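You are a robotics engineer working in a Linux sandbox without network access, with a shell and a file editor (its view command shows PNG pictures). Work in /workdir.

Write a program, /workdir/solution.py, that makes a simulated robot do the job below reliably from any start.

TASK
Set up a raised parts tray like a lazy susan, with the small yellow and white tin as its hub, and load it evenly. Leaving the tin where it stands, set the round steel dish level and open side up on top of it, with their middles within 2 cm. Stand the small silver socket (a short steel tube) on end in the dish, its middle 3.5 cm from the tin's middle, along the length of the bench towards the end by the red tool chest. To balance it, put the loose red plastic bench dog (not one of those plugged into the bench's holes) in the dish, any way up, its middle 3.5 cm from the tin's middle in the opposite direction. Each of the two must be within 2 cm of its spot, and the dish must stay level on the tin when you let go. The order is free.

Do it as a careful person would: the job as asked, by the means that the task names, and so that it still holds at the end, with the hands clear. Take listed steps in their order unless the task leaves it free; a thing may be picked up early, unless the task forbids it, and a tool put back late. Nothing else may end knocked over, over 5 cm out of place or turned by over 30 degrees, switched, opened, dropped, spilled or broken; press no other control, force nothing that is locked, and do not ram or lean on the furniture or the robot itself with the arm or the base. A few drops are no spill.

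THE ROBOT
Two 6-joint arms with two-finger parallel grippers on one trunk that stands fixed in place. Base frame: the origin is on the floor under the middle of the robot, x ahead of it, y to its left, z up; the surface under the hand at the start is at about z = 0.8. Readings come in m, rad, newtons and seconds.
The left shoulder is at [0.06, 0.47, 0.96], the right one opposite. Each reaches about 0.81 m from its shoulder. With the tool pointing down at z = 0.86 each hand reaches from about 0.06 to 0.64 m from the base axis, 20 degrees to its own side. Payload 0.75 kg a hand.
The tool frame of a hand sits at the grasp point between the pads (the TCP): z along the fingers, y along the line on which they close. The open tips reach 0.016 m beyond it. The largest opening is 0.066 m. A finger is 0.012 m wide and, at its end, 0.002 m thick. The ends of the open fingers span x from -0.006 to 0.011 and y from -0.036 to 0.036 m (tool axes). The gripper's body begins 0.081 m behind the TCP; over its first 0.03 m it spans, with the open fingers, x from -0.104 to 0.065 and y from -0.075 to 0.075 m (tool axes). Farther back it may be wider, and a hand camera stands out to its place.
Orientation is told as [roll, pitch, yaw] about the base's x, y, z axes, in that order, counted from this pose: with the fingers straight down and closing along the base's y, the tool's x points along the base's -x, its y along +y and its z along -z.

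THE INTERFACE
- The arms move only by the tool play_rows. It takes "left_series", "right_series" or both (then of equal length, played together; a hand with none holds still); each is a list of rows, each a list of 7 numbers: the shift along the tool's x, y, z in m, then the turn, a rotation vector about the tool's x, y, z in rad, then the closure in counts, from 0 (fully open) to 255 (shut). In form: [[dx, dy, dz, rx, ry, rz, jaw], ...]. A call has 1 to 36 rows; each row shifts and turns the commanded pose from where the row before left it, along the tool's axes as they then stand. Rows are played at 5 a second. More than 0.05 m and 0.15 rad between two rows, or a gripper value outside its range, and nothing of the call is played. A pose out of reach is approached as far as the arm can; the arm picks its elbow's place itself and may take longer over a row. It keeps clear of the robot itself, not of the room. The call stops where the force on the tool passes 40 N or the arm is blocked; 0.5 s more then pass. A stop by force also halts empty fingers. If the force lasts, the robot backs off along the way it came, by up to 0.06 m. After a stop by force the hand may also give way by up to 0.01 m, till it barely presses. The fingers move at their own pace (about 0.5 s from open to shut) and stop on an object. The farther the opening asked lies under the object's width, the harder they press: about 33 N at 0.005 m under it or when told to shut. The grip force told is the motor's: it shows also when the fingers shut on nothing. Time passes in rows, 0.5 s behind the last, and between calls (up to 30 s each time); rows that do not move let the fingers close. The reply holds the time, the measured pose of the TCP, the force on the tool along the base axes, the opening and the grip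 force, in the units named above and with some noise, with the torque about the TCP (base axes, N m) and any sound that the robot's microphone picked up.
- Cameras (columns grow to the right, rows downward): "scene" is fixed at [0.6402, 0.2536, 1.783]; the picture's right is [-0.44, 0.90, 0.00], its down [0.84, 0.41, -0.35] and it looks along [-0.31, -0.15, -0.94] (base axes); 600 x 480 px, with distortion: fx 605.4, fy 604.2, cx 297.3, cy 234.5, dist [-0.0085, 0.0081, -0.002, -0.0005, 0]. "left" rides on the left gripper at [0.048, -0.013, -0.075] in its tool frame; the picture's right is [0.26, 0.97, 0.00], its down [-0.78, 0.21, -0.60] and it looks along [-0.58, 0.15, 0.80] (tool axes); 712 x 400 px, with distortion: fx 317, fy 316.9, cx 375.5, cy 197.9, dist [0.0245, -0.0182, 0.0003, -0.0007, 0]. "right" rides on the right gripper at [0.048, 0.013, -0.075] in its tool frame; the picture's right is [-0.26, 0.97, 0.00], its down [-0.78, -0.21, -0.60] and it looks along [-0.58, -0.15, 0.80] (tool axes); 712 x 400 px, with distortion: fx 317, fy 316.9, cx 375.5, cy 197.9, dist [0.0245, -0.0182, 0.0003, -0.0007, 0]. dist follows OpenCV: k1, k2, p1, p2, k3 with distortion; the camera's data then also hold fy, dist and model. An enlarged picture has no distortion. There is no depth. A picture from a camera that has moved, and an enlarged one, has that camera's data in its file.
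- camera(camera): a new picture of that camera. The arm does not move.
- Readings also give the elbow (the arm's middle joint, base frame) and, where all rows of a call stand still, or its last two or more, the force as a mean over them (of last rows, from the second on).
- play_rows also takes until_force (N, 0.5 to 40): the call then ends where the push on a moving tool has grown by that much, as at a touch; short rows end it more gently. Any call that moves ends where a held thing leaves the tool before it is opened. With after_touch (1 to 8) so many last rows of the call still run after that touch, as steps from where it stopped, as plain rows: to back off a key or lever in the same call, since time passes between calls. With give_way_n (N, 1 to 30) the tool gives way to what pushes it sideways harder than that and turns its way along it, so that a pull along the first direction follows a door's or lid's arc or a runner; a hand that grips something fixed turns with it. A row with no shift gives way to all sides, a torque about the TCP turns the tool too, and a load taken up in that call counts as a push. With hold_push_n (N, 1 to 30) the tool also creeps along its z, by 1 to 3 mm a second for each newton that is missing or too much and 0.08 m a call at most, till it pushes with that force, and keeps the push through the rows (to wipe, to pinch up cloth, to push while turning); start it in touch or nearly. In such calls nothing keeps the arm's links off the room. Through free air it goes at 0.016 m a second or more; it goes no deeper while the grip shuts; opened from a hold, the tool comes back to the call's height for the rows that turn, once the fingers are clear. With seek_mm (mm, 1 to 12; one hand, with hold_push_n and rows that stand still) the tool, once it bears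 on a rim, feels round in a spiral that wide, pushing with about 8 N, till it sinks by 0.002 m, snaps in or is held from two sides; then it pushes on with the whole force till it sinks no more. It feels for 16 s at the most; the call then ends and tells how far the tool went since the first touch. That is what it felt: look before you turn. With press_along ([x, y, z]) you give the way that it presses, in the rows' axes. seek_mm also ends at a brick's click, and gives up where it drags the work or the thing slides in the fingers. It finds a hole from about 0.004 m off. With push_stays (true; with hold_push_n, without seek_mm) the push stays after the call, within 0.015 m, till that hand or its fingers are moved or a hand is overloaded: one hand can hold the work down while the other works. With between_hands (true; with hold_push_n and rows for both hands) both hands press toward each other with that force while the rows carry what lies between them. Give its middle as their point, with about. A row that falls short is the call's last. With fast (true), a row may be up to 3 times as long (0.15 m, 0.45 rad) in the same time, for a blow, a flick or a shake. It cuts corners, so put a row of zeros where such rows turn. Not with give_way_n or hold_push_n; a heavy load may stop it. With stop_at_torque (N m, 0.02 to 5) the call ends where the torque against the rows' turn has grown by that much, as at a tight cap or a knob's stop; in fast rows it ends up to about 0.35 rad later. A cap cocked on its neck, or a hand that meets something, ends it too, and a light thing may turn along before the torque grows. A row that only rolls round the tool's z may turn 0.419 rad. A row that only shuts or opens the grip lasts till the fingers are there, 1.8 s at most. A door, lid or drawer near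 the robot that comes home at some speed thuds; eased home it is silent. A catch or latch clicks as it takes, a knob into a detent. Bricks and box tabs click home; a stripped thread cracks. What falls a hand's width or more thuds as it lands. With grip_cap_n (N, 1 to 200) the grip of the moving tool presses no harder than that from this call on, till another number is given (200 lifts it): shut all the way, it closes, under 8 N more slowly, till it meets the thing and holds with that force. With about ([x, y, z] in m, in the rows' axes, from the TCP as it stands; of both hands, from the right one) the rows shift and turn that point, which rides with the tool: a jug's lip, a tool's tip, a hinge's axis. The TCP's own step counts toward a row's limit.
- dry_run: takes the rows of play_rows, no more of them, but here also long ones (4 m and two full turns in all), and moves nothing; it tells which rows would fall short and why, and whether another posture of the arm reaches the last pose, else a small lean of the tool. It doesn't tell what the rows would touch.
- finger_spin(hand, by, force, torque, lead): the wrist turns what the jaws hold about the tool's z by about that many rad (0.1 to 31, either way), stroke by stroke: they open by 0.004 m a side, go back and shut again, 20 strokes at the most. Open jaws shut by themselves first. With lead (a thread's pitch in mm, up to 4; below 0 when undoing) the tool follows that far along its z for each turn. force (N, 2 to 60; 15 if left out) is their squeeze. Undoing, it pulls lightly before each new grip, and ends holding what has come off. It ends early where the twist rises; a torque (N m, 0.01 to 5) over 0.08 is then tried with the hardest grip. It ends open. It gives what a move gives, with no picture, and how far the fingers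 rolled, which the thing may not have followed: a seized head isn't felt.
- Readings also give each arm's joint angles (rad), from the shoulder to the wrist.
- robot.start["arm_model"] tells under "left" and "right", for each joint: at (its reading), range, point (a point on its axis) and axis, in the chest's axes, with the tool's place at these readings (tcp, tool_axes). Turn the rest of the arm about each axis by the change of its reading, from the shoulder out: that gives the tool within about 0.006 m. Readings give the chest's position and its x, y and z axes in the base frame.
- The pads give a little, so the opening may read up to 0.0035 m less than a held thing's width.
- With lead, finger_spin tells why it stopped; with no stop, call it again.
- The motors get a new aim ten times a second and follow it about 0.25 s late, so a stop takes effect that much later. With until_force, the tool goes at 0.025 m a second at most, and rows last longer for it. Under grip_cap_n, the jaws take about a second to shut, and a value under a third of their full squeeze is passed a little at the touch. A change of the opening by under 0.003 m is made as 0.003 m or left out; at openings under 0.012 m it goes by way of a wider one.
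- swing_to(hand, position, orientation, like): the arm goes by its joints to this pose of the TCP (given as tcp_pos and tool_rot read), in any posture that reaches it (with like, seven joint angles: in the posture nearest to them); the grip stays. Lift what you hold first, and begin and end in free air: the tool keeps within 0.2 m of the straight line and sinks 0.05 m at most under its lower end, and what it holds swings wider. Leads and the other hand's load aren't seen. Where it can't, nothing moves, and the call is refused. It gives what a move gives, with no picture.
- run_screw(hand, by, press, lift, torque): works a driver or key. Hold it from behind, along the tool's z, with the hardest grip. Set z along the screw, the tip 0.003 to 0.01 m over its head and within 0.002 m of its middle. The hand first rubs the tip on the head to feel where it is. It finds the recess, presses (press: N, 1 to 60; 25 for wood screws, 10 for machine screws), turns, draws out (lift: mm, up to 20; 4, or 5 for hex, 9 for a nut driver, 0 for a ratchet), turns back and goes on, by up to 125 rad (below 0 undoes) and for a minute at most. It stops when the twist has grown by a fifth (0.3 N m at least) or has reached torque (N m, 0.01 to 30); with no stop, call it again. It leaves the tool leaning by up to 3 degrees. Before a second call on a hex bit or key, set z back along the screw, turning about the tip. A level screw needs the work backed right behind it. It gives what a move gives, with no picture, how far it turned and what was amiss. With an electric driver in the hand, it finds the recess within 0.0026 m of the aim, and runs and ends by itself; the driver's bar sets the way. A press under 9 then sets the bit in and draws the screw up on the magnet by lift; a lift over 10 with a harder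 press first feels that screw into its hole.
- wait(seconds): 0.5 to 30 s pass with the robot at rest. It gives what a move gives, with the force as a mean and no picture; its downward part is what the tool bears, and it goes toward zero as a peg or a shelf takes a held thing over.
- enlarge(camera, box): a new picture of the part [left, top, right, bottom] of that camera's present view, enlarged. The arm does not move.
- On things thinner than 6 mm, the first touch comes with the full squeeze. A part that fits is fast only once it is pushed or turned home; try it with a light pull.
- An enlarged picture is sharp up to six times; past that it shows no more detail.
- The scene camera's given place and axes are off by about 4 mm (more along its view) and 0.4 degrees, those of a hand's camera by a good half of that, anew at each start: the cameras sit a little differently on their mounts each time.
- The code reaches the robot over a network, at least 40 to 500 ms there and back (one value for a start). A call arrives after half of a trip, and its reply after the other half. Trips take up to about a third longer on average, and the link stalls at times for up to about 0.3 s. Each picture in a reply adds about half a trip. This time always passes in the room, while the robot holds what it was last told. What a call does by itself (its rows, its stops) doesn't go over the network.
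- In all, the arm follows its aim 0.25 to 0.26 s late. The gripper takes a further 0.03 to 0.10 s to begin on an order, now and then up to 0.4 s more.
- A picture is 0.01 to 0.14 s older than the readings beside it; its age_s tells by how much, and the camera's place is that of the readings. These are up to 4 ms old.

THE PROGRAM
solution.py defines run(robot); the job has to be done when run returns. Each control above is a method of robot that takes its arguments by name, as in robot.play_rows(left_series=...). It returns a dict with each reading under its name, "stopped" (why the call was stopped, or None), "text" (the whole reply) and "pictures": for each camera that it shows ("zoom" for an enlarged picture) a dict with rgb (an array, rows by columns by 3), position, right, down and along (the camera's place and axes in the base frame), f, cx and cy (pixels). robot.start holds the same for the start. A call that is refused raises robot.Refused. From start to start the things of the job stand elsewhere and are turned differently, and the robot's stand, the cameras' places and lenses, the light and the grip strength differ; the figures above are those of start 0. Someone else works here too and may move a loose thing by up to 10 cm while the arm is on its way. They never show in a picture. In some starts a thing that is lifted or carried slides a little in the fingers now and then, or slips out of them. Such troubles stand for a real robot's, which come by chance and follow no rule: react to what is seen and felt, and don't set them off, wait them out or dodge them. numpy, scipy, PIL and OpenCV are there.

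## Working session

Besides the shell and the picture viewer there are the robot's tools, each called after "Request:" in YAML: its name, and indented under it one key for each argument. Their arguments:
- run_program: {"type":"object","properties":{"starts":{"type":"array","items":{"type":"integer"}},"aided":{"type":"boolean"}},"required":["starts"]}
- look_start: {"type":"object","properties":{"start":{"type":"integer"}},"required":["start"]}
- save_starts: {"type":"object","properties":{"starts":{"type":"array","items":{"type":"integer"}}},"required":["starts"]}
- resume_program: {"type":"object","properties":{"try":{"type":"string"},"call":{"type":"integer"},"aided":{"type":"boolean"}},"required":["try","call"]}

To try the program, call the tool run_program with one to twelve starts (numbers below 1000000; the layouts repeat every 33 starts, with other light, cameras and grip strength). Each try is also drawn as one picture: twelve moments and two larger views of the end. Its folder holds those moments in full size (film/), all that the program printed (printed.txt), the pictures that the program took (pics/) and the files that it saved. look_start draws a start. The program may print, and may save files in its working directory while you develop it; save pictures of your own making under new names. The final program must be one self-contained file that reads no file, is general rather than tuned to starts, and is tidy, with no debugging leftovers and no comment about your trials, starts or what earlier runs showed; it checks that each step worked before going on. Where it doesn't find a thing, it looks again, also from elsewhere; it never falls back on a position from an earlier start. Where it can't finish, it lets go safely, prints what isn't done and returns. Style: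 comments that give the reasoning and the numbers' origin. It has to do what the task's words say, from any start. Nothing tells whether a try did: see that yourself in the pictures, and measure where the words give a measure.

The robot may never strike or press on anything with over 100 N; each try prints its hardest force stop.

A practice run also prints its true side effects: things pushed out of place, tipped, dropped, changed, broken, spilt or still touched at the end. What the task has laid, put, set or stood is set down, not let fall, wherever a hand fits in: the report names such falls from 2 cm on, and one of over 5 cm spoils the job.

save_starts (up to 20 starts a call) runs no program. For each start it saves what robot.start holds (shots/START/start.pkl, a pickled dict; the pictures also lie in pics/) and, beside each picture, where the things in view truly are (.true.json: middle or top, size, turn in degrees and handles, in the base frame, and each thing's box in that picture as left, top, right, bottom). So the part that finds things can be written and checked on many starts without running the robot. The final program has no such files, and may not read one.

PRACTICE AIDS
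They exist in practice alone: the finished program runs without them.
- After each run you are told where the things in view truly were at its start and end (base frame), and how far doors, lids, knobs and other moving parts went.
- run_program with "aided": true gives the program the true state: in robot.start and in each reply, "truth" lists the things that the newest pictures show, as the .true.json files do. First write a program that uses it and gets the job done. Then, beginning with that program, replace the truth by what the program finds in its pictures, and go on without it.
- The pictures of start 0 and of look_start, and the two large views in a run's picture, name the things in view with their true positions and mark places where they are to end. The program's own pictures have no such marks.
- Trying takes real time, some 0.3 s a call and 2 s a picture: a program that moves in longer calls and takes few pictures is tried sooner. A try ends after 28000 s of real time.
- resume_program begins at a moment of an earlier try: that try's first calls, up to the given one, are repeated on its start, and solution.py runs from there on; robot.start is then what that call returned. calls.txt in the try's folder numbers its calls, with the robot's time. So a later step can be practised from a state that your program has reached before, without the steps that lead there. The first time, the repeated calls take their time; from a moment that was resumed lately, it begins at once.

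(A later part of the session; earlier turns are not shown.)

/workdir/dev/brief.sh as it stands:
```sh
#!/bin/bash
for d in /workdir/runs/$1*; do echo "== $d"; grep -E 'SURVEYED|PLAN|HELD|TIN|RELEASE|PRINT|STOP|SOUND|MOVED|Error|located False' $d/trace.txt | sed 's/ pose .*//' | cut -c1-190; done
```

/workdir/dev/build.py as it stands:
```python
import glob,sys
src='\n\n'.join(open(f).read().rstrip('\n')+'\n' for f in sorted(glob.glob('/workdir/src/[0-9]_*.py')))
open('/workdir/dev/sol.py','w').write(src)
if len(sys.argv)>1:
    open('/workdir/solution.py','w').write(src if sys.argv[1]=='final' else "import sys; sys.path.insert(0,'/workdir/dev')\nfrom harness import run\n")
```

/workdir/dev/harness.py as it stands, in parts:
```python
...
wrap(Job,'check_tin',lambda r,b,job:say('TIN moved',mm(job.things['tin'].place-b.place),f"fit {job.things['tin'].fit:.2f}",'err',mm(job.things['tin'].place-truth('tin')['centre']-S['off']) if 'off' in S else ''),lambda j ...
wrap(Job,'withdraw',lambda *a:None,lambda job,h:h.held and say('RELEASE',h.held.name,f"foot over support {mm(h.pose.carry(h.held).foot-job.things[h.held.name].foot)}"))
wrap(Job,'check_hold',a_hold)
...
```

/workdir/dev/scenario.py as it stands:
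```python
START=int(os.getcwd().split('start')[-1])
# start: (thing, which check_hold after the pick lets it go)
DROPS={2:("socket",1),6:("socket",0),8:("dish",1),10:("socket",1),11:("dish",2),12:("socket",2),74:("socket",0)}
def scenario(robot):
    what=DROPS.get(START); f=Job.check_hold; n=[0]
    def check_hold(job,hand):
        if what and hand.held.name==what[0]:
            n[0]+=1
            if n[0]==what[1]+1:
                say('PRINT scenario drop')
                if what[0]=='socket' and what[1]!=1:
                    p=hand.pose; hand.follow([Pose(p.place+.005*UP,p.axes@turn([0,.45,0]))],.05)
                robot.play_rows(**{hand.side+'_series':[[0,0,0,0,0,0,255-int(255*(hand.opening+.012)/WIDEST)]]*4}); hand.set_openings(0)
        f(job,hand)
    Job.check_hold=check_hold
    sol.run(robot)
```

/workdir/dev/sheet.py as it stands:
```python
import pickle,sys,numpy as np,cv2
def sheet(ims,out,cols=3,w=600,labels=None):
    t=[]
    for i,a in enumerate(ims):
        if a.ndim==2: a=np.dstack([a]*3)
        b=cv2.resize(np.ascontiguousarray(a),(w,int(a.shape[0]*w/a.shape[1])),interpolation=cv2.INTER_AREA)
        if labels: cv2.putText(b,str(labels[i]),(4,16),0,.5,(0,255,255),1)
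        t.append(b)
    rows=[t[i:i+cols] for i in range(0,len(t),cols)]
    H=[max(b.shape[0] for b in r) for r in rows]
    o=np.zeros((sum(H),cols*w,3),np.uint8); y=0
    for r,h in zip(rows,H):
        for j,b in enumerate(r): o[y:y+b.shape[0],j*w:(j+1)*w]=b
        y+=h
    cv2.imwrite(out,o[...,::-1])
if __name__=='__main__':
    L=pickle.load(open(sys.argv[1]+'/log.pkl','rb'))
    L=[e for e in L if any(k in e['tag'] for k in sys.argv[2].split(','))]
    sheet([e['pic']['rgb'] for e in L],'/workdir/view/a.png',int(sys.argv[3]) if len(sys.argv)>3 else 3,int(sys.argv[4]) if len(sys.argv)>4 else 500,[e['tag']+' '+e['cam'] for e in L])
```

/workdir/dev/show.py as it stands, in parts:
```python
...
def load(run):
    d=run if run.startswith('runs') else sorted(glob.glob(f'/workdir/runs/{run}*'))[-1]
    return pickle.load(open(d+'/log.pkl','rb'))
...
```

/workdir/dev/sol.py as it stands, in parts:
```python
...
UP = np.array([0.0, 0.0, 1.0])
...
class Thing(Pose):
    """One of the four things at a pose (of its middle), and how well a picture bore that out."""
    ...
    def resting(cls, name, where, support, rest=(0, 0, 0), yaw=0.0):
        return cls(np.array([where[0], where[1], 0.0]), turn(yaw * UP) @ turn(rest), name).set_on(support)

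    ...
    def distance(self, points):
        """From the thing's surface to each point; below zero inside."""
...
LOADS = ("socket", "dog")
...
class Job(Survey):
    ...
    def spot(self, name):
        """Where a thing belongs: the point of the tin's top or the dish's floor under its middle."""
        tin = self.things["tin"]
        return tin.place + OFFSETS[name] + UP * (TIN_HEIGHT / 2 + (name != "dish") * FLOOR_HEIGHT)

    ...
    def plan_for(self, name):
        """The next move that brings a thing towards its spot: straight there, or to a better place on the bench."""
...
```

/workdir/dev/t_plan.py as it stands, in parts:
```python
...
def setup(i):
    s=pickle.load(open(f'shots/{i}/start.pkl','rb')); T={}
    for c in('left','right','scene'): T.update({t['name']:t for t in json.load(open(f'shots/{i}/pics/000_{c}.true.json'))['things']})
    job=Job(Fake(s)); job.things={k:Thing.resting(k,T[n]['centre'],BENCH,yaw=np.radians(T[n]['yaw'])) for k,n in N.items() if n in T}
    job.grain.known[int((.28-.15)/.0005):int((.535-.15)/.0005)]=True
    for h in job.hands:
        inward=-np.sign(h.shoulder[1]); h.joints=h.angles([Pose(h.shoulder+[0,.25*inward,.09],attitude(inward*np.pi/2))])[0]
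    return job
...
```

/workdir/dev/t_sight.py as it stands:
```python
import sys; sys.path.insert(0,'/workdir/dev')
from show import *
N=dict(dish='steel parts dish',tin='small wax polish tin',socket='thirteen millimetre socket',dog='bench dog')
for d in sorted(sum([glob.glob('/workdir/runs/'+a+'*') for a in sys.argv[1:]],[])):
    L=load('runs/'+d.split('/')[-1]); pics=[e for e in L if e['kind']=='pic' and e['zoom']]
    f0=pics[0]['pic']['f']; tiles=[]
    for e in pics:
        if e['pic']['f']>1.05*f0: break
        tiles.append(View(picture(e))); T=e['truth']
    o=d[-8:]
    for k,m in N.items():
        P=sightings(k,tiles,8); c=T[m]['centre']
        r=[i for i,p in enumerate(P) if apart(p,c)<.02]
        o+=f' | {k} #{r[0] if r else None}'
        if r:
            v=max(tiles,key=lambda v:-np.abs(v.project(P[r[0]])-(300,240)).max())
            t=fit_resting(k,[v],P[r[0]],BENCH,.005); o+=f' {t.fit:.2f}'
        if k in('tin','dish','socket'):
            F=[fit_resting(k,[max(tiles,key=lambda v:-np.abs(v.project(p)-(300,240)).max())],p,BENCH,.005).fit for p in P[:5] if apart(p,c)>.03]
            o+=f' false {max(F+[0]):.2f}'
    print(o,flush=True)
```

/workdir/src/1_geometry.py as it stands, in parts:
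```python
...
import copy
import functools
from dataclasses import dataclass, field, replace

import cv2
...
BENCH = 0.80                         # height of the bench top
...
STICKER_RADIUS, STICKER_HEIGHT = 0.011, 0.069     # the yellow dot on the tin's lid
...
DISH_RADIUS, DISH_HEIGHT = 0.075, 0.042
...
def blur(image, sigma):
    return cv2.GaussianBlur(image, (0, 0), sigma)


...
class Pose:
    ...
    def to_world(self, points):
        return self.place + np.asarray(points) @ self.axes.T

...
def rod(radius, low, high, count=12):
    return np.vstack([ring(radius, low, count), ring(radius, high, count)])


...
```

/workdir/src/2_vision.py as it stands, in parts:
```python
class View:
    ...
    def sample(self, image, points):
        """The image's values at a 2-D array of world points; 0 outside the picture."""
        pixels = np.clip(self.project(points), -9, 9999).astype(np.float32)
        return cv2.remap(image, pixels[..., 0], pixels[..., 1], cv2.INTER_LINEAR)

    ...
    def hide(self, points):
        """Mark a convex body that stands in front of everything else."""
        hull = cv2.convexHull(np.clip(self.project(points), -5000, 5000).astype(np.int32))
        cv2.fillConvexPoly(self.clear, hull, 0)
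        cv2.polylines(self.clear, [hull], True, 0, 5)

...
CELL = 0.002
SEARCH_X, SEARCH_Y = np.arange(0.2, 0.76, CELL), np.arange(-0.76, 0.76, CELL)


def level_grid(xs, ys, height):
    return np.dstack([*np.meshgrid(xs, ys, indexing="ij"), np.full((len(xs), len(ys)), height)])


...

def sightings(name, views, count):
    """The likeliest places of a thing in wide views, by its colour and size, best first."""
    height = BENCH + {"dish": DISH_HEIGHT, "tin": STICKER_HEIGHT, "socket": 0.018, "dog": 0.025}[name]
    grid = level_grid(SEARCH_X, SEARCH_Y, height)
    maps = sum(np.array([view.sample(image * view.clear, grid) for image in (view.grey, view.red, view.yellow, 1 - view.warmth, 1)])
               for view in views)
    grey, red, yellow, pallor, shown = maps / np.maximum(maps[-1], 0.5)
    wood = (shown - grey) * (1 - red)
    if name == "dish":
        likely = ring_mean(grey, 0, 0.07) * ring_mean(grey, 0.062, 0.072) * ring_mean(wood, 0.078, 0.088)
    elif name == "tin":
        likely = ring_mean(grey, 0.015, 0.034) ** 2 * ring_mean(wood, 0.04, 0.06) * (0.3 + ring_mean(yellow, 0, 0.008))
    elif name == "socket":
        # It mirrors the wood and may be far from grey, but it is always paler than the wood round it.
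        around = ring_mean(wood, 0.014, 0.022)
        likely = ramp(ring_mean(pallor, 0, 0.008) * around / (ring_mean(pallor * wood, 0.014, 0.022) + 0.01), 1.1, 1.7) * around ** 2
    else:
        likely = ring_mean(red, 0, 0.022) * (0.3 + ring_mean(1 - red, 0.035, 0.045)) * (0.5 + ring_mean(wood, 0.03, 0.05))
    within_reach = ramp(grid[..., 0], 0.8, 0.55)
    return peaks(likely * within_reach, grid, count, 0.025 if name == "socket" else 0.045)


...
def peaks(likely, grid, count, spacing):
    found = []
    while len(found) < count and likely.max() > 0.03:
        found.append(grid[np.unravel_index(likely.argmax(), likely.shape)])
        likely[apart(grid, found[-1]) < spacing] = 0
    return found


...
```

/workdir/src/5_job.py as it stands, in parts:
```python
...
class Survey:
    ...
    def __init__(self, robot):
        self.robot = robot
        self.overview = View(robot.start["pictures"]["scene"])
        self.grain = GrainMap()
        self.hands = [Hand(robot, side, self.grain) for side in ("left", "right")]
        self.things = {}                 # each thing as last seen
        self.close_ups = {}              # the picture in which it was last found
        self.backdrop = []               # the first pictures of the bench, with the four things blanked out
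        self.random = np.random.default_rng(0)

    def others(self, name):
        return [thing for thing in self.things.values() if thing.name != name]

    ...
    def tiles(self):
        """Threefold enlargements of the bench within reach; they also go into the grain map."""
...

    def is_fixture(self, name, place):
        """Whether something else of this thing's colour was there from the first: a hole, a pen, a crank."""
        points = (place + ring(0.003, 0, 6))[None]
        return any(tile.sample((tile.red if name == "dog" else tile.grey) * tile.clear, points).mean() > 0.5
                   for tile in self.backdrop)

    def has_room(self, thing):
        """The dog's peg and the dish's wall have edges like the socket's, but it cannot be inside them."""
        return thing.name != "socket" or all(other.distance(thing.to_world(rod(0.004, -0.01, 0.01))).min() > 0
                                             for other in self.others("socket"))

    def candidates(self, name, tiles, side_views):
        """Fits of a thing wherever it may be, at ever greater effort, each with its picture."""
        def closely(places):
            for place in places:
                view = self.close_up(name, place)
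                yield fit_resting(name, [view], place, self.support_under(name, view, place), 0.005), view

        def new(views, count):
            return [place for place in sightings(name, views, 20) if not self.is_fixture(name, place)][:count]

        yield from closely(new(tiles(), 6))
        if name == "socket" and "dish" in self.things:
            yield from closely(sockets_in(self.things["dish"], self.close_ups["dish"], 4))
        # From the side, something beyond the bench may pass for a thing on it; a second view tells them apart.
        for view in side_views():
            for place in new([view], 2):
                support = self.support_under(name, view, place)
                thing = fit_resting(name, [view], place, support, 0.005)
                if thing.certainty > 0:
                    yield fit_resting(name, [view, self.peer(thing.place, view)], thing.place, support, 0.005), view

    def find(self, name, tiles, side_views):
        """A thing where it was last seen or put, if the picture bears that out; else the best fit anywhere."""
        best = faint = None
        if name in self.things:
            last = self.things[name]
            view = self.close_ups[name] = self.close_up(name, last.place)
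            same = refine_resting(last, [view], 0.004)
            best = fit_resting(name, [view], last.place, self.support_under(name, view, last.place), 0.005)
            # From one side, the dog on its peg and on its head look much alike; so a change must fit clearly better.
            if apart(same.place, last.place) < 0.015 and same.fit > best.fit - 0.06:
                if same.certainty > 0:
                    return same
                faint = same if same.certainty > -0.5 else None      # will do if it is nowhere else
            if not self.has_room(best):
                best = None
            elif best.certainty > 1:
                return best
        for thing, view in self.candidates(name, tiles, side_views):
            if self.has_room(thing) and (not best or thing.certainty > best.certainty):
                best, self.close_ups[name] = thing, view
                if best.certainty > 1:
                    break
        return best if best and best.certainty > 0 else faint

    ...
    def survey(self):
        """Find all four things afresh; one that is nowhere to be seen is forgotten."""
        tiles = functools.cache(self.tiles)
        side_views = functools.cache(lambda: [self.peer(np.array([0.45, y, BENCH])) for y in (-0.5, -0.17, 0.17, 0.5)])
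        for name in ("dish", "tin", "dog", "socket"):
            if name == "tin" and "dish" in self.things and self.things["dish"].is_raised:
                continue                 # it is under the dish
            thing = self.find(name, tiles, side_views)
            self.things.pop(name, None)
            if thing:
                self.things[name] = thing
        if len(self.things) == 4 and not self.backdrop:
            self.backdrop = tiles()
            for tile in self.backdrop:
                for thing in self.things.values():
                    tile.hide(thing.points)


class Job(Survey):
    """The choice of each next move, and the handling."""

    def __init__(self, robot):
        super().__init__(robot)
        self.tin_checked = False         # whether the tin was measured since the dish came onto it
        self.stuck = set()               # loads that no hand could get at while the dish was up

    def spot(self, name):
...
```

```bash
cd /workdir && cat > /tmp/a.py <<'E'
import sys; sys.path.insert(0,'/workdir/dev')
from t_plan import *
from show import load
L=load('017_start10'); job=setup(10)
for k in('tin','dish','dog','socket'):
    f=[f for f in L if f['kind']=='fit' and f['name']==k and f['n']<=26 and f['fit']>.7 and (k!='tin' or f['n']<12)][-1]
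    job.things[k]=Thing(f['place'],f['axes'],k,f['fit'])
d=job.things['dish']; print('lean',np.degrees(d.lean),'floor gap at spots',[d.distance(job.spot(n)+.004*UP)*1e3 for n in LOADS],[bool(job.plan_for(n)) for n in LOADS])
job.things['dish']=Thing.resting('dish',d.place,d.foot); print([bool(job.plan_for(n)) for n in LOADS])
E
python /tmp/a.py; for s in 2 6 74 34 11; do dev/brief.sh 017_start$s | grep -E '==|PLAN|PRINT|MOVED|RELEASE|SOUND' | sed 's/since pic.*//; s/ c[0-9]* p/ p/; s/foot over support//; s/width.*//' | cut -c1-110; done
```

```text
lean 0.0 floor gap at spots [np.float64(3.999999999999999), np.float64(3.999999999999999)] [True, True]
[True, True]
== /workdir/runs/017_start2
[  3.5 p10] PLAN dish left cost 0.91 spot [317.1  40.1 872. ] tilt 20 
[ 54.3 p22] RELEASE dish  -1.0
[ 82.8 p26] PLAN dish left cost 0.86 spot [500. 220. 800.] tilt 20 
[114.1 p30] MOVED steel parts dish [0.336, 0.042, 0.893] -> [0.334, 0.046, 0.894] tilt 1 
[145.2 p37] RELEASE dish  -2.5
[158.4 p41] PLAN dog right cost 0.64 spot [ 380. -100.  800.] tilt 0 
[180.9 p43] MOVED bench dog [0.453, -0.124, 0.82] -> [0.425, -0.17, 0.814] tilt 89 
[180.9 p44] PRINT Setback: the dog is not where it was.
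[191.5 p48] PLAN dish left cost 0.86 spot [317.   40.4 872. ] tilt 20 
[255.6 p60] RELEASE dish  0.3
[284.8 p64] PLAN socket right cost 1.73 spot [317.   75.4 886. ] tilt 15 
[317.4 p69] PRINT scenario drop
[319.3 p69] SOUND heard: thud
[320.5 p69] PRINT Setback: the socket has slipped out.
[328.3 p79] PLAN socket right cost 14.80 spot [480.   0. 800.] tilt 28 
[387.1 p87] RELEASE socket  -0.7
[400.6 p90] PLAN socket left cost 4.55 spot [317.   75.4 886. ] tilt 45 
[436.2 p95] PRINT Setback: the left hand cannot set the socket down.
[458.7 p98] RELEASE socket  -1.9
[473.0 p101] PLAN socket left cost 4.76 spot [317.   75.4 886. ] tilt 45 
[503.4 p106] PRINT Setback: the left hand cannot set the socket down.
[524.2 p109] RELEASE socket  0.2
[538.4 p112] PLAN socket left cost 4.66 spot [317.   75.4 886. ] tilt 45 
[590.9 p120] RELEASE socket  3.6
[601.1 p123] PLAN dog right cost 1.14 spot [317.    5.4 886. ] tilt 10 
[656.1 p131] RELEASE dog  -1.8
[666.3 p134] PRINT The dish is on the tin, with the socket and the dog at their spots.
== /workdir/runs/017_start6
[  4.4 p12] PLAN dish left cost 1.90 spot [ 470.  -111.9  872. ] tilt 25 
[ 16.9 p13] PRINT Setback: the left hand cannot take the dish.
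[ 26.7 p17] PLAN dish left cost 0.86 spot [400.  80. 800.] tilt 20 
[ 79.2 p28] RELEASE dish  0.4
[ 93.1 p32] PLAN dish right cost 0.90 spot [ 470. -112.  872.] tilt 20 
[106.6 p33] PRINT Setback: the right hand's picture does not match the bench.
[116.9 p37] PLAN dish right cost 0.91 spot [ 470. -112.  872.] tilt 20 
[146.0 p41] MOVED steel parts dish [0.397, 0.08, 0.821] -> [0.401, 0.08, 0.822] tilt 1 
[177.9 p49] RELEASE dish  -0.9
[209.0 p53] PLAN dish right cost 0.90 spot [ 500. -500.  800.] tilt 21 
[276.6 p64] RELEASE dish  1.3
[291.9 p68] PLAN socket right cost 0.51 spot [ 360. -220.  800.] tilt 0 
[323.3 p72] PRINT scenario drop
[329.0 p72] PRINT Setback: the socket has slipped out.
[474.2 p100] PLAN dish right cost 0.90 spot [ 471.3 -110.9  872. ] tilt 20 
[535.1 p112] RELEASE dish  -0.9
[566.1 p116] PLAN socket right cost 7.87 spot [ 420. -260.  800.] tilt 0 
[593.8 p120] MOVED bench dog [0.552, -0.362, 0.821] -> [0.546, -0.398, 0.815] tilt 87 
[614.2 p124] RELEASE socket  -1.6
[629.7 p127] PLAN socket right cost 4.60 spot [471.3 -75.9 886. ] tilt 36 
[687.8 p135] RELEASE socket  -1.1
[701.3 p138] PLAN dog right cost 1.15 spot [ 471.3 -145.9  886. ] tilt 10 
[758.1 p146] RELEASE dog  -2.3
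[769.2 p149] PRINT The dish is on the tin, with the socket and the dog at their spots.
== /workdir/runs/017_start74
[  4.3 p10] PLAN dish left cost 0.89 spot [402.8 -44.6 872. ] tilt 20 
[ 80.3 p22] RELEASE dish  -0.5
[116.7 p26] PLAN dish right cost 0.87 spot [ 460. -360.  800.] tilt 19 
[196.9 p37] RELEASE dish  -1.6
[212.3 p41] PLAN dog right cost 0.61 spot [ 320. -180.  800.] tilt 0 
[283.4 p49] RELEASE dog  -2.4
[297.6 p53] PLAN dish right cost 0.91 spot [404.1 -45.6 872. ] tilt 20 
[384.1 p65] RELEASE dish  -1.3
[419.1 p69] PLAN dish right cost 0.88 spot [ 460. -380.  800.] tilt 20 
[495.3 p80] RELEASE dish  -1.9
[509.0 p84] PLAN socket right cost 1.08 spot [320.  80. 800.] tilt 15 
[547.7 p88] PRINT scenario drop
[553.6 p88] PRINT Setback: the socket has slipped out.
[563.8 p92] PLAN dish right cost 0.91 spot [403.9 -45.4 872. ] tilt 20 
[639.4 p104] RELEASE dish  -1.7
[672.6 p108] PLAN socket right cost 4.19 spot [403.9 -10.4 886. ] tilt 36 
[735.4 p116] RELEASE socket  -0.4
[737.8 p116] MOVED thirteen millimetre socket [0.409, -0.007, 0.901] -> [0.409, -0.005, 0.9] tilt 0 
[752.4 p119] PLAN dog right cost 0.90 spot [403.9 -80.4 886. ] tilt 10 
[815.6 p127] RELEASE dog  -1.4
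[827.3 p130] PRINT The dish is on the tin, with the socket and the dog at their spots.
== /workdir/runs/017_start34
[  4.5 p13] PLAN dog right cost 0.75 spot [ 380. -100.  800.] tilt 0 
[ 20.5 p13] MOVED bench dog [0.361, -0.023, 0.82] -> [0.385, -0.095, 0.829] tilt 157 
[ 20.5 p14] MOVED bench dog [0.385, -0.095, 0.829] -> [0.391, -0.105, 0.823] tilt 174 
[ 20.5 p14] PRINT Setback: the dog is not where it was.
[ 32.1 p28] PLAN dish left cost 0.92 spot [336.9  91.8 872. ] tilt 20 
[104.1 p40] RELEASE dish  -1.9
[134.5 p44] PLAN dish left cost 0.86 spot [500. 300. 800.] tilt 20 
[198.6 p55] RELEASE dish  1.4
[214.4 p59] PLAN dog right cost 0.64 spot [ 400. -140.  800.] tilt 0 
[277.3 p67] RELEASE dog  -1.5
[291.1 p71] PLAN dish left cost 0.87 spot [337.3  92.  872. ] tilt 20 
[357.4 p83] RELEASE dish  -1.4
[359.4 p83] MOVED steel parts dish [0.338, 0.087, 0.895] -> [0.341, 0.089, 0.893] tilt 0 
[386.1 p87] PLAN socket left cost 1.29 spot [337.3 127.  886. ] tilt 20 
[440.8 p95] RELEASE socket  1.0
[453.8 p98] PLAN dog left cost 4.37 spot [337.3  57.  886. ] tilt 45 
[521.4 p106] RELEASE dog  -5.6
[537.2 p109] PRINT The dish is on the tin, with the socket and the dog at their spots.
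== /workdir/runs/017_start11
[  4.0 p11] PLAN dish left cost 0.87 spot [328.9  -4.4 872. ] tilt 20 
[ 48.5 p20] PRINT scenario drop
[ 52.3 p20] PRINT Setback: the dish has slipped out.
[ 85.8 p32] PLAN socket right cost 0.87 spot [328.9  30.6 886. ] tilt 10 
[148.8 p40] RELEASE socket  0.4
[160.1 p43] PLAN dog right cost 1.29 spot [328.9 -39.4 886. ] tilt 0 
[172.5 p43] MOVED bench dog [0.41, -0.163, 0.82] -> [0.36, -0.131, 0.815] tilt 81 
[172.5 p44] MOVED bench dog [0.36, -0.131, 0.815] -> [0.362, -0.134, 0.814] tilt 90 
[172.5 p44] PRINT Setback: the dog is not where it was.
[186.1 p55] PLAN dog right cost 1.38 spot [ 320. -160.  800.] tilt 20 
[232.2 p60] PRINT Setback: the right arm was stopped: stopped in row 1 (right hand): the held thing left the t
[241.6 p63] PLAN dog right cost 1.39 spot [ 320. -160.  800.] tilt 20 
[300.6 p71] RELEASE dog  -0.2
[314.5 p74] PLAN dog right cost 1.33 spot [328.9 -39.4 886. ] tilt 0 
[375.3 p82] RELEASE dog  -3.4
[386.0 p85] PRINT The dish is on the tin, with the socket and the dog at their spots.
```

```bash
cd /workdir && sed -i "s/and f\['fit'\]>.7 and/and f['fit']>.7 and (k!='dish' or f['tag']=='fit') and/" /tmp/a.py && python /tmp/a.py; grep -n -B12 -A6 'MOVED bench dog' runs/017_start6/trace.txt | cut -c1-175 | sed 's/ q \[.*//; s/errors.*//'; grep -A14 'PLAN dish left cost 1.90' runs/017_start6/trace.txt | cut -c1-200 | head -8;  grep -B5 "does not match" runs/017_start6/trace.txt | cut -c1-200
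```

```text
lean 0.7191431508649362 floor gap at spots [np.float64(3.6073192770310545), np.float64(2.8755042600582077)] [True, False]
[True, True]
396-[576.8 c270 p117]   fit socket fit 0.79 at [ 533.6 -335.6  809. ] foot 800.0 lean 90.0 | true d [-1.4  1.4  1. ] foot 795 tilt 90 moved [0.2 0.3 0. ] 1.6
397-[580.6 c271 p117]  jaw right 42 -> 41.4 force 0.1 shift [ 0.4 -0.1  0.2]
398-[582.5 c272 p117]  follow right n 4 to [ 535.  -338.3  881. ] err [-0.2 -1.2 -1.2] 0.3deg
399-[582.5 c273 p118]  look right located True pose [ 534.4 -339.3  879.9] jump [-0.3  0.2  0.1] 0.1deg 
400-[582.5 c273 p118]   fit socket fit 0.81 at [ 533.5 -335.7  809. ] foot 800.0 lean 90.0 | true d [-1.5  1.3  1. ] foot 795 tilt 90 moved [-0. -0.  0.] 1.5
401-[585.3 c274 p118]  follow right n 1 to [ 535.1 -338.3  851. ] err [ 0.2 -0.1 -0.5] 0.4deg
402-[585.3 c275 p119]  look right located True pose [ 534.9 -338.5  849.8] jump [-0.4 -0.1 -0.7] 0.1deg 
403-[585.3 c275 p119]   fit socket fit 0.84 at [ 533.5 -335.8  809. ] foot 800.0 lean 90.0 | true d [-1.5  1.2  1. ] foot 795 tilt 90 moved [ 0.  -0.2  0. ] 0.3
404-[588.1 c276 p119]  follow right n 1 to [ 535.  -338.4  821. ] err [-0.5  0.7 -0.2] 0.3deg
405-[588.1 c277 p120]  look right located True pose [ 535.2 -337.4  821.4] jump [0.6 0.3 0.6] 0.2deg 
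406-[588.1 c277 p120]   fit socket fit 0.86 at [ 533.4 -335.9  809. ] foot 800.0 lean 90.0 | true d [-1.6  1.1  1. ] foot 795 tilt 90 moved [-0.1 -0.   0. ] 0.4
407-[592.1 c278 p120]  jaw right 0 -> 18.2 force 31.1 shift [-0.3 -0.5 -0.2]
408:[593.8 c279 p120] MOVED bench dog [0.552, -0.362, 0.821] -> [0.546, -0.398, 0.815] tilt 87 since pic 120
409-[593.8 c279 p120]  follow right n 1 to [ 534.9 -337.9  841.2] err [1.9 0.5 2.7] 0.5deg
410-[593.8 c280 p121]  look right located True pose [ 536.8 -337.4  844.4] jump [0.  0.  0.5] 0.1deg 
411-[593.8 c280 p121]   HELD socket [ 2.5 -0.  12.2] lean 90 width 18.2 | true [ 0.3  0.3 12.4] err [ 2.2 -0.3 -0.2] tilt 90 foot 0.819
412-[593.8 c280 p121] SET_DOWN
413-[596.5 c281 p121]  follow right n 1 to [ 536.8 -337.4  894.4] err [0.4 0.2 0.6] 0.2deg
414-[596.5 c282 p122]  look right located True pose [ 537.1 -337.4  894.9] jump [-0.1 -0.2 -0.1] 0.2deg 
[  4.4 c14 p12] PLAN dish left cost 1.90 spot [ 470.  -111.9  872. ] tilt 25 width 0.002
[  4.4 c14 p12] PICK
[ 11.7 c15 p12]  jaw left 66 -> 66.1 force 0.2 shift [-0.5  1.  -0.5]
[ 16.9 c16 p12]  follow left n 22 to [424.7 137.5 914.9] err [-0.3 -1.   1.4] 0.2deg q [-0.89, 0.87, 0.89, 0.38, 1.59, 0.08] sag [0, 0, 0, 0, 0, 0]
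[ 16.9 c17 p13]  look left located True pose [423.3 127.2 914.2] jump [-1.1 -9.3 -2.1] 3.4deg errors [-14.6   2.1  -2.4  26.6 -45.9 -19.4  -6.2   0.7  -2. ]
[ 16.9 c17 p13]   rest dish fit 0.78 at [497.8 212.9 821. ] foot 800.0 lean 0.0 | true d [ 1.8 -1.1  0. ] foot 800 tilt 0
[ 16.9 c17 p13]   fit dish fit 0.75 at [497.9 212.8 821. ] foot 800.0 lean 0.0 | true d [ 1.9 -1.2  0. ] foot 800 tilt 0 moved [ 0.1 -0.1  0. ] 0.0
[ 16.9 c17 p13] PRINT Setback: the left hand cannot take the dish.
[ 93.1 c62 p32] PLAN dish right cost 0.90 spot [ 470. -112.  872.] tilt 20 width 0.002
[ 93.1 c62 p32] PICK
[101.8 c63 p32]  jaw right 66 -> 66.1 force 0.0 shift [-0.4 -1.1  1.1]
[106.6 c64 p32]  follow right n 18 to [309.3  29.1 918.8] err [ 0.8  0.3 -0. ] 0.3deg q [1.18, 0.76, 1.06, -0.24, 1.04, -0.84] sag [0, 0, 0, 0, 0, 0]
[106.6 c65 p33]  look right located False pose [310.1  29.4 918.8] jump [0. 0. 0.] 0.0deg errors [0. 0. 0. 0. 0. 0. 0. 0. 0.]
[106.6 c65 p33] PRINT Setback: the right hand's picture does not match the bench.
```

```bash
cd /workdir && python - <<'E'
p='src/2_vision.py'; s=open(p).read()
old=s[s.index("def sightings("):s.index("    wood = (shown - grey)")]
new='''def colours(views, grid):
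    """Grey, red, yellow and pallor as these views show them on a grid, and where they show it at all."""
    maps = sum(np.array([view.sample(image * view.clear, grid)
                         for image in (view.grey, view.red, view.yellow, 1 - view.warmth, 1)]) for view in views)
    return maps / np.maximum(maps[-1], 0.5)


def sightings(name, views):
    """The likeliest places of a thing in wide views, by its colour and size, best first."""
    height = {"dish": DISH_HEIGHT, "tin": STICKER_HEIGHT}.get(name, LOAD_HEIGHT)
    grid = level_grid(SEARCH_X, SEARCH_Y, BENCH + height)
    grey, red, yellow, pallor, shown = colours(views, grid)
'''
s=s.replace(old,new).replace("peaks(likely * within_reach, grid, count, 0.025","peaks(likely * within_reach, grid, 20, 0.025")
s=s.replace('''np.arange(-0.76, 0.76, CELL)
''','''np.arange(-0.76, 0.76, CELL)
LOAD_HEIGHT = 0.02                   # of the middle of what shows of the socket or the dog, however they rest
''')
open(p,'w').write(s)
p='src/5_job.py'; s=open(p).read()
s=s.replace('''        self.backdrop = []               # the first pictures of the bench, with the four things blanked out
''','''        self.fixtures = None             # where the bench was grey and red at first, but for the four things
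''')
old=s[s.index("    def is_fixture("):s.index("    def candidates(")]
new='''    def is_fixture(self, name, place):
        """Whether something else of this thing's colour was there from the first: a hole, a pen, a crank."""
        cell = np.abs(SEARCH_X - place[0]).argmin(), np.abs(SEARCH_Y - place[1]).argmin()
        return self.fixtures is not None and self.fixtures[int(name == "dog")][cell]

    def is_possible(self, thing):
        """Fixtures, the dog's peg and the dish's wall all have edges like the socket's; it cannot be inside them."""
        if thing.name != "socket":
            return True
        core = thing.to_world(rod(0.004, -0.01, 0.01))
        return (all(other.distance(core).min() > 0 for other in self.others("socket"))
                and (thing.is_raised or not self.is_fixture("socket", thing.place)))

'''
s=s.replace(old,new).replace("self.has_room(","self.is_possible(").replace("sightings(name, views, 20)","sightings(name, views)")
old=s[s.index("        if len(self.things) == 4 and not self.backdrop"):s.index("class Job(")]
new='''        if len(self.things) == 4 and self.fixtures is None:
            for tile, thing in itertools.product(tiles(), self.things.values()):
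                tile.hide(thing.points)
            maps = colours(tiles(), level_grid(SEARCH_X, SEARCH_Y, BENCH + LOAD_HEIGHT))
            self.fixtures = [blur(colour, 1) > 0.5 for colour in maps[:2]]


'''
s=s.replace(old,new)
open(p,'w').write(s)
p='src/1_geometry.py'; s=open(p).read()
s=s.replace("import functools\n","import functools\nimport itertools\n"); open(p,'w').write(s)
E
sed -i 's/sightings(k,tiles,8)/sightings(k,tiles)/' dev/t_sight.py; python dev/build.py stub; python dev/t_mem.py | tr '\n' ';'; sed -i 's/if k in(.tin.,.dish.,.socket.):/if k=="socket":/' dev/t_sight.py; python dev/t_sight.py 016 | cut -c1-110
sed -i 's/^DROPS=.*/DROPS={8:("dish",1),10:("socket",1),12:("socket",2)}/' dev/scenario.py
```

```text
import 90 peak 90;log 98 peak 124;job 127 peak 172;survey 359 peak 359;{'dish': 0.64, 'tin': 0.84, 'dog': 1.02, 'socket': 1.06};plan 359 peak 359;locate 370 peak 370;start114 | dish #0 0.70 | tin #0 0.80 | socket #0 1.03 false 0.74 | dog #0 1.03
start118 | dish #0 0.66 | tin #0 0.82 | socket #0 0.87 false 0.74 | dog #0 0.98
_start13 | dish #0 0.68 | tin #0 0.81 | socket #0 1.00 false 0.74 | dog #0 0.97
_start14 | dish #0 0.79 | tin #0 0.81 | socket #0 1.01 false 0.70 | dog #0 1.00
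_start34 | dish #0 0.64 | tin #0 0.65 | socket #0 0.94 false 0.68 | dog #0 1.03
_start36 | dish #0 0.72 | tin #0 0.68 | socket #0 1.04 false 0.58 | dog #0 0.99
_start48 | dish #0 0.78 | tin #0 0.78 | socket #0 0.90 false 0.66 | dog #0 1.03
_start51 | dish #0 0.69 | tin #0 0.80 | socket #0 0.90 false 0.69 | dog #0 0.98
_start69 | dish #0 0.75 | tin #0 0.77 | socket #0 0.95 false 0.60 | dog #0 0.90
_start74 | dish #0 0.71 | tin #0 0.73 | socket #0 1.05 false 0.63 | dog #0 0.96
_start75 | dish #0 0.70 | tin #0 0.71 | socket #0 1.09 false 0.47 | dog #0 1.00
6_start8 | dish #0 0.72 | tin #0 0.55 | socket #0 1.05 false 0.78 | dog #0 0.99
```

Request:
run_program:
  starts: [8,10,12,51,48]
  aided: true

```text
start 8: the program ran to its end; ended at 247 s after 172 calls; force stops 0; side effects: none; picture: runs/018_start8/film.png
truly, at the start (base frame, m): steel parts dish middle [0.46, 0.098, 0.821], turned 14.0 degrees; small wax polish tin middle [0.405, -0.046, 0.836], turned -90.0 degrees; thirteen millimetre socket middle [0.486, -0.226, 0.814], turned 4.0 degrees; bench dog middle [0.355, -0.269, 0.82], turned 168.0 degrees; left vice crank middle [0.353, 0.049, 0.739], turned to 0.0 degrees (shut -144.0, open 4680.0); vice jaw middle [0.676, -0.267, 0.789], slid to 0.0 (shut -0.002, open 0.065)
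truly, at the end (base frame, m): steel parts dish middle [0.406, -0.047, 0.893], turned 26.0 degrees; small wax polish tin middle [0.406, -0.047, 0.836], turned -92.0 degrees; thirteen millimetre socket middle [0.405, -0.008, 0.9], turned -108.0 degrees; bench dog middle [0.405, -0.081, 0.906], turned -120.0 degrees
truly, parts that move: left vice crank turns from -144 (shut) to 4680 (open) degrees: 0 at the start, 0 to 0 on the way, 0 at the end; vice jaw slides from -2 (shut) to 65 (open) mm: 0 at the start, 0 to 0 on the way, 0 at the end; right vice crank turns from -144 (shut) to 4680 (open) degrees: 0 at the start, 0 to 0 on the way, 0 at the end
Setback: the dish has slipped out.
Setback: the socket is not where it was.
The dish is on the tin, with the socket and the dog at their spots.
sim 245s real 309s cpu 49s pics 74

start 10: the program ran to its end; ended at 723 s after 377 calls; force stops 0; side effects: none; picture: runs/018_start10/film.png
truly, at the start (base frame, m): steel parts dish middle [0.352, 0.265, 0.821], turned 65.0 degrees; small wax polish tin middle [0.322, 0.019, 0.836], turned -90.0 degrees; thirteen millimetre socket middle [0.458, -0.225, 0.814], turned 157.0 degrees; bench dog middle [0.397, -0.091, 0.82], turned -70.0 degrees; left vice crank middle [0.353, 0.049, 0.739], turned to 0.0 degrees (shut -144.0, open 4680.0); marker cap middle [0.605, 0.265, 0.81], turned 5.0 degrees; marker pen middle [0.6, 0.316, 0.809], turned 5.0 degrees; vice jaw middle [0.676, -0.267, 0.789], slid to 0.0 (shut -0.002, open 0.065)
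truly, at the end (base frame, m): steel parts dish middle [0.519, 0.197, 0.821], turned 61.0 degrees; small wax polish tin middle [0.324, 0.017, 0.836], turned -94.0 degrees; thirteen millimetre socket middle [0.443, -0.084, 0.814], turned 60.0 degrees; bench dog middle [0.093, -0.173, 0.063], turned -83.0 degrees
truly, parts that move: left vice crank turns from -144 (shut) to 4680 (open) degrees: 0 at the start, 0 to 0 on the way, 0 at the end; vice jaw slides from -2 (shut) to 65 (open) mm: 0 at the start, 0 to 0 on the way, 0 at the end; right vice crank turns from -144 (shut) to 4680 (open) degrees: 0 at the start, 0 to 0 on the way, 0 at the end
Setback: the socket has slipped out.
Setback: the socket is not where it was.
Setback: the dog is not to be seen.
Setback: the dog is not to be seen.
Not done: the dish and the socket and the dog.
sim 720s real 962s cpu 120s pics 159

start 12: the program ran to its end; ended at 271 s after 154 calls; force stops 0; side effects: none; picture: runs/018_start12/film.png
truly, at the start (base frame, m): steel parts dish middle [0.4, 0.119, 0.821], turned -135.0 degrees; small wax polish tin middle [0.334, -0.238, 0.836], turned -90.0 degrees; thirteen millimetre socket middle [0.491, -0.304, 0.814], turned 18.0 degrees; bench dog middle [0.316, -0.435, 0.82], turned -141.0 degrees; left vice crank middle [0.353, -0.051, 0.739], turned to 0.0 degrees (shut -144.0, open 4680.0); marker cap middle [0.605, 0.165, 0.81], turned 5.0 degrees; marker pen middle [0.6, 0.216, 0.809], turned 5.0 degrees; vice jaw middle [0.676, -0.367, 0.789], slid to 0.0 (shut -0.002, open 0.065); right vice crank middle [0.353, -0.682, 0.739], turned to 0.0 degrees (shut -144.0, open 4680.0)
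truly, at the end (base frame, m): steel parts dish middle [0.339, -0.233, 0.893], turned -146.0 degrees; small wax polish tin middle [0.337, -0.235, 0.836], turned -89.0 degrees; thirteen millimetre socket middle [0.335, -0.213, 0.9], turned 95.0 degrees; bench dog middle [0.336, -0.271, 0.906], turned -105.0 degrees
truly, parts that move: left vice crank turns from -144 (shut) to 4680 (open) degrees: 0 at the start, 0 to 0 on the way, 0 at the end; vice jaw slides from -2 (shut) to 65 (open) mm: 0 at the start, 0 to 0 on the way, 0 at the end; right vice crank turns from -144 (shut) to 4680 (open) degrees: 0 at the start, 0 to 0 on the way, 0 at the end
Setback: the socket has slipped out.
The dish is on the tin, with the socket and the dog at their spots.
sim 269s real 300s cpu 49s pics 67

start 51: the program ran to its end; ended at 231 s after 128 calls; force stops 0; side effects: none; picture: runs/018_start51/film.png
truly, at the start (base frame, m): steel parts dish middle [0.384, 0.112, 0.821], turned 175.0 degrees; small wax polish tin middle [0.328, -0.077, 0.836], turned -90.0 degrees; thirteen millimetre socket middle [0.514, -0.333, 0.814], turned 95.0 degrees; bench dog middle [0.325, -0.37, 0.82], turned 145.0 degrees; left vice crank middle [0.353, -0.051, 0.739], turned to 0.0 degrees (shut -144.0, open 4680.0); marker cap middle [0.605, 0.165, 0.81], turned 5.0 degrees; marker pen middle [0.6, 0.216, 0.809], turned 5.0 degrees; vice jaw middle [0.676, -0.367, 0.789], slid to 0.0 (shut -0.002, open 0.065); right vice crank middle [0.353, -0.682, 0.739], turned to 0.0 degrees (shut -144.0, open 4680.0)
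truly, at the end (base frame, m): steel parts dish middle [0.332, -0.081, 0.893], turned 173.0 degrees; small wax polish tin middle [0.329, -0.079, 0.836], turned -92.0 degrees; thirteen millimetre socket middle [0.33, -0.042, 0.9], turned 149.0 degrees; bench dog middle [0.329, -0.113, 0.906], turned -179.0 degrees
truly, parts that move: left vice crank turns from -144 (shut) to 4680 (open) degrees: 0 at the start, 0 to 0 on the way, 0 at the end; vice jaw slides from -2 (shut) to 65 (open) mm: 0 at the start, 0 to 0 on the way, 0 at the end; right vice crank turns from -144 (shut) to 4680 (open) degrees: 0 at the start, 0 to 0 on the way, 0 at the end
The dish is on the tin, with the socket and the dog at their spots.
sim 227s real 264s cpu 35s pics 49

start 48: the program ran to its end; ended at 319 s after 193 calls; force stops 0; side effects: none; picture: runs/018_start48/film.png
truly, at the start (base frame, m): steel parts dish middle [0.478, 0.032, 0.821], turned 178.0 degrees; small wax polish tin middle [0.442, -0.155, 0.836], turned -90.0 degrees; thirteen millimetre socket middle [0.53, -0.255, 0.814], turned 31.0 degrees; bench dog middle [0.288, -0.41, 0.82], turned 102.0 degrees; sanding block middle [0.625, 0.355, 0.815], turned -82.0 degrees; vice jaw middle [0.676, -0.367, 0.789], slid to 0.0 (shut -0.002, open 0.065); left vice crank middle [0.353, -0.051, 0.739], turned to 0.0 degrees (shut -144.0, open 4680.0); right vice crank middle [0.353, -0.682, 0.739], turned to 0.0 degrees (shut -144.0, open 4680.0)
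truly, at the end (base frame, m): steel parts dish middle [0.448, -0.154, 0.893], turned 166.0 degrees; small wax polish tin middle [0.444, -0.154, 0.836], turned -91.0 degrees; thirteen millimetre socket middle [0.442, -0.119, 0.9], turned 59.0 degrees; bench dog middle [0.443, -0.19, 0.906], turned 105.0 degrees
truly, parts that move: vice jaw slides from -2 (shut) to 65 (open) mm: 0 at the start, 0 to 0 on the way, 0 at the end; left vice crank turns from -144 (shut) to 4680 (open) degrees: 0 at the start, 0 to 0 on the way, 0 at the end; right vice crank turns from -144 (shut) to 4680 (open) degrees: 0 at the start, 0 to 0 on the way, 0 at the end
The dish is on the tin, with the socket and the dog at their spots.
sim 317s real 347s cpu 52s pics 75
```

```bash
cd /workdir && dev/brief.sh 018_start10 | grep -vE 'located False|HELD dish' | sed 's/| true.*err/err/; s/ c[0-9]* p/ p/' | cut -c1-150 | head -34
```

```text
== /workdir/runs/018_start10
[  3.7 p11] SURVEYED dish 0.76 [-1.3 -0.5  0. ] tin 0.83 [0. 0. 0.] dog 0.99 [-0.5  0.2  0.5] socket 1.12 [0.1 2.4 0. ]
[  3.7 p11] PLAN dish left cost 0.92 spot [323.5  23.1 872. ] tilt 20 width 0.002
[ 51.6 p23] RELEASE dish foot over support -3.9
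[ 61.1 p26] SURVEYED tin 0.83 [-1.  1.  0.] dish 0.74 [-0.1  0.3  0. ] dog 0.99 [-0.6  0.2  0.5] socket 1.14 [0.1 2.4 0. ]
[ 74.0 p27] TIN moved [0. 0. 0.] fit 0.83 err [-1.  1.  0.]
[ 74.0 p27] PLAN socket right cost 1.21 spot [323.5  58.1 886. ] tilt 15 width 0.018
[ 95.7 p32]   HELD socket [ 3.4 -0.   6.2] lean 0 width 17.2 err [0.7 2.  1.6] tilt 0 foot 0.823
[ 99.7 p32] PRINT scenario drop
[101.3 p32] MOVED bench dog [0.397, -0.091, 0.82] -> [0.096, -0.191, 0.068] tilt 88 since pic 32
[101.3 p32] SOUND heard: thud, thud
[102.7 p32] MOVED bench dog [0.096, -0.191, 0.068] -> [0.095, -0.182, 0.063] tilt 62 since pic 32
[102.7 p32] PRINT Setback: the socket has slipped out.
[202.4 p58] SURVEYED tin 0.83 [-1.  1.  0.] dish 0.74 [-0.4 -0.6  0. ]
[202.4 p58] PLAN dish left cost 0.86 spot [520. 200. 800.] tilt 20 width 0.002
[220.5 p62] MOVED steel parts dish [0.323, 0.02, 0.893] -> [0.324, 0.015, 0.894] tilt 1 since pic 62
[241.8 p69] RELEASE dish foot over support 0.6
[332.0 p85] SURVEYED dish 0.82 [-1.6  0.5  0. ] tin 0.84 [-0.6 -0.2  0. ] socket 0.99 [-0.4  0.1  0. ]
[332.0 p85] PLAN socket right cost 1.11 spot [440. -80. 800.] tilt 15 width 0.018
[355.1 p89] PRINT Setback: the socket is not where it was.
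[430.2 p104] SURVEYED dish 0.82 [-1.7  0.4  0. ] tin 0.84 [-0.6 -0.2  0. ] socket 1.01 [-0.4  0.1  0. ]
[430.2 p104] PLAN socket right cost 1.19 spot [440. -80. 800.] tilt 20 width 0.018
[456.3 p109]   HELD socket [2.9 0.  7.2] lean 0 width 16.0 err [-1.3 -0.3  2.5] tilt 0 foot 0.825
[458.4 p110]   HELD socket [2.9 0.  7.2] lean 1 width 16.0 err [-1.6 -0.2  1.9] tilt 1 foot 0.906
[461.6 p111]   HELD socket [2.9 0.  7.2] lean 1 width 16.0 err [-3.3  0.2  0.1] tilt 1 foot 0.817
[472.1 p112] RELEASE socket foot over support -1.1
[565.2 p128] SURVEYED dish 0.83 [-1.8  0.3  0. ] tin 0.84 [-0.6 -0.2  0. ] socket 1.12 [-0.6  1.3  0. ]
[565.2 p128] PRINT Setback: the dog is not to be seen.
[635.2 p143] SURVEYED dish 0.82 [-1.8  0.4  0. ] tin 0.84 [-0.6 -0.2  0. ] socket 1.13 [-0.6  1.3  0. ]
[635.2 p143] PRINT Setback: the dog is not to be seen.
[720.0 p159] SURVEYED dish 0.83 [-1.8  0.3  0. ] tin 0.84 [-0.6 -0.2  0. ] socket 1.13 [-0.6  1.3  0. ]
[720.0 p159] PRINT Not done: the dish and the socket and the dog.
```

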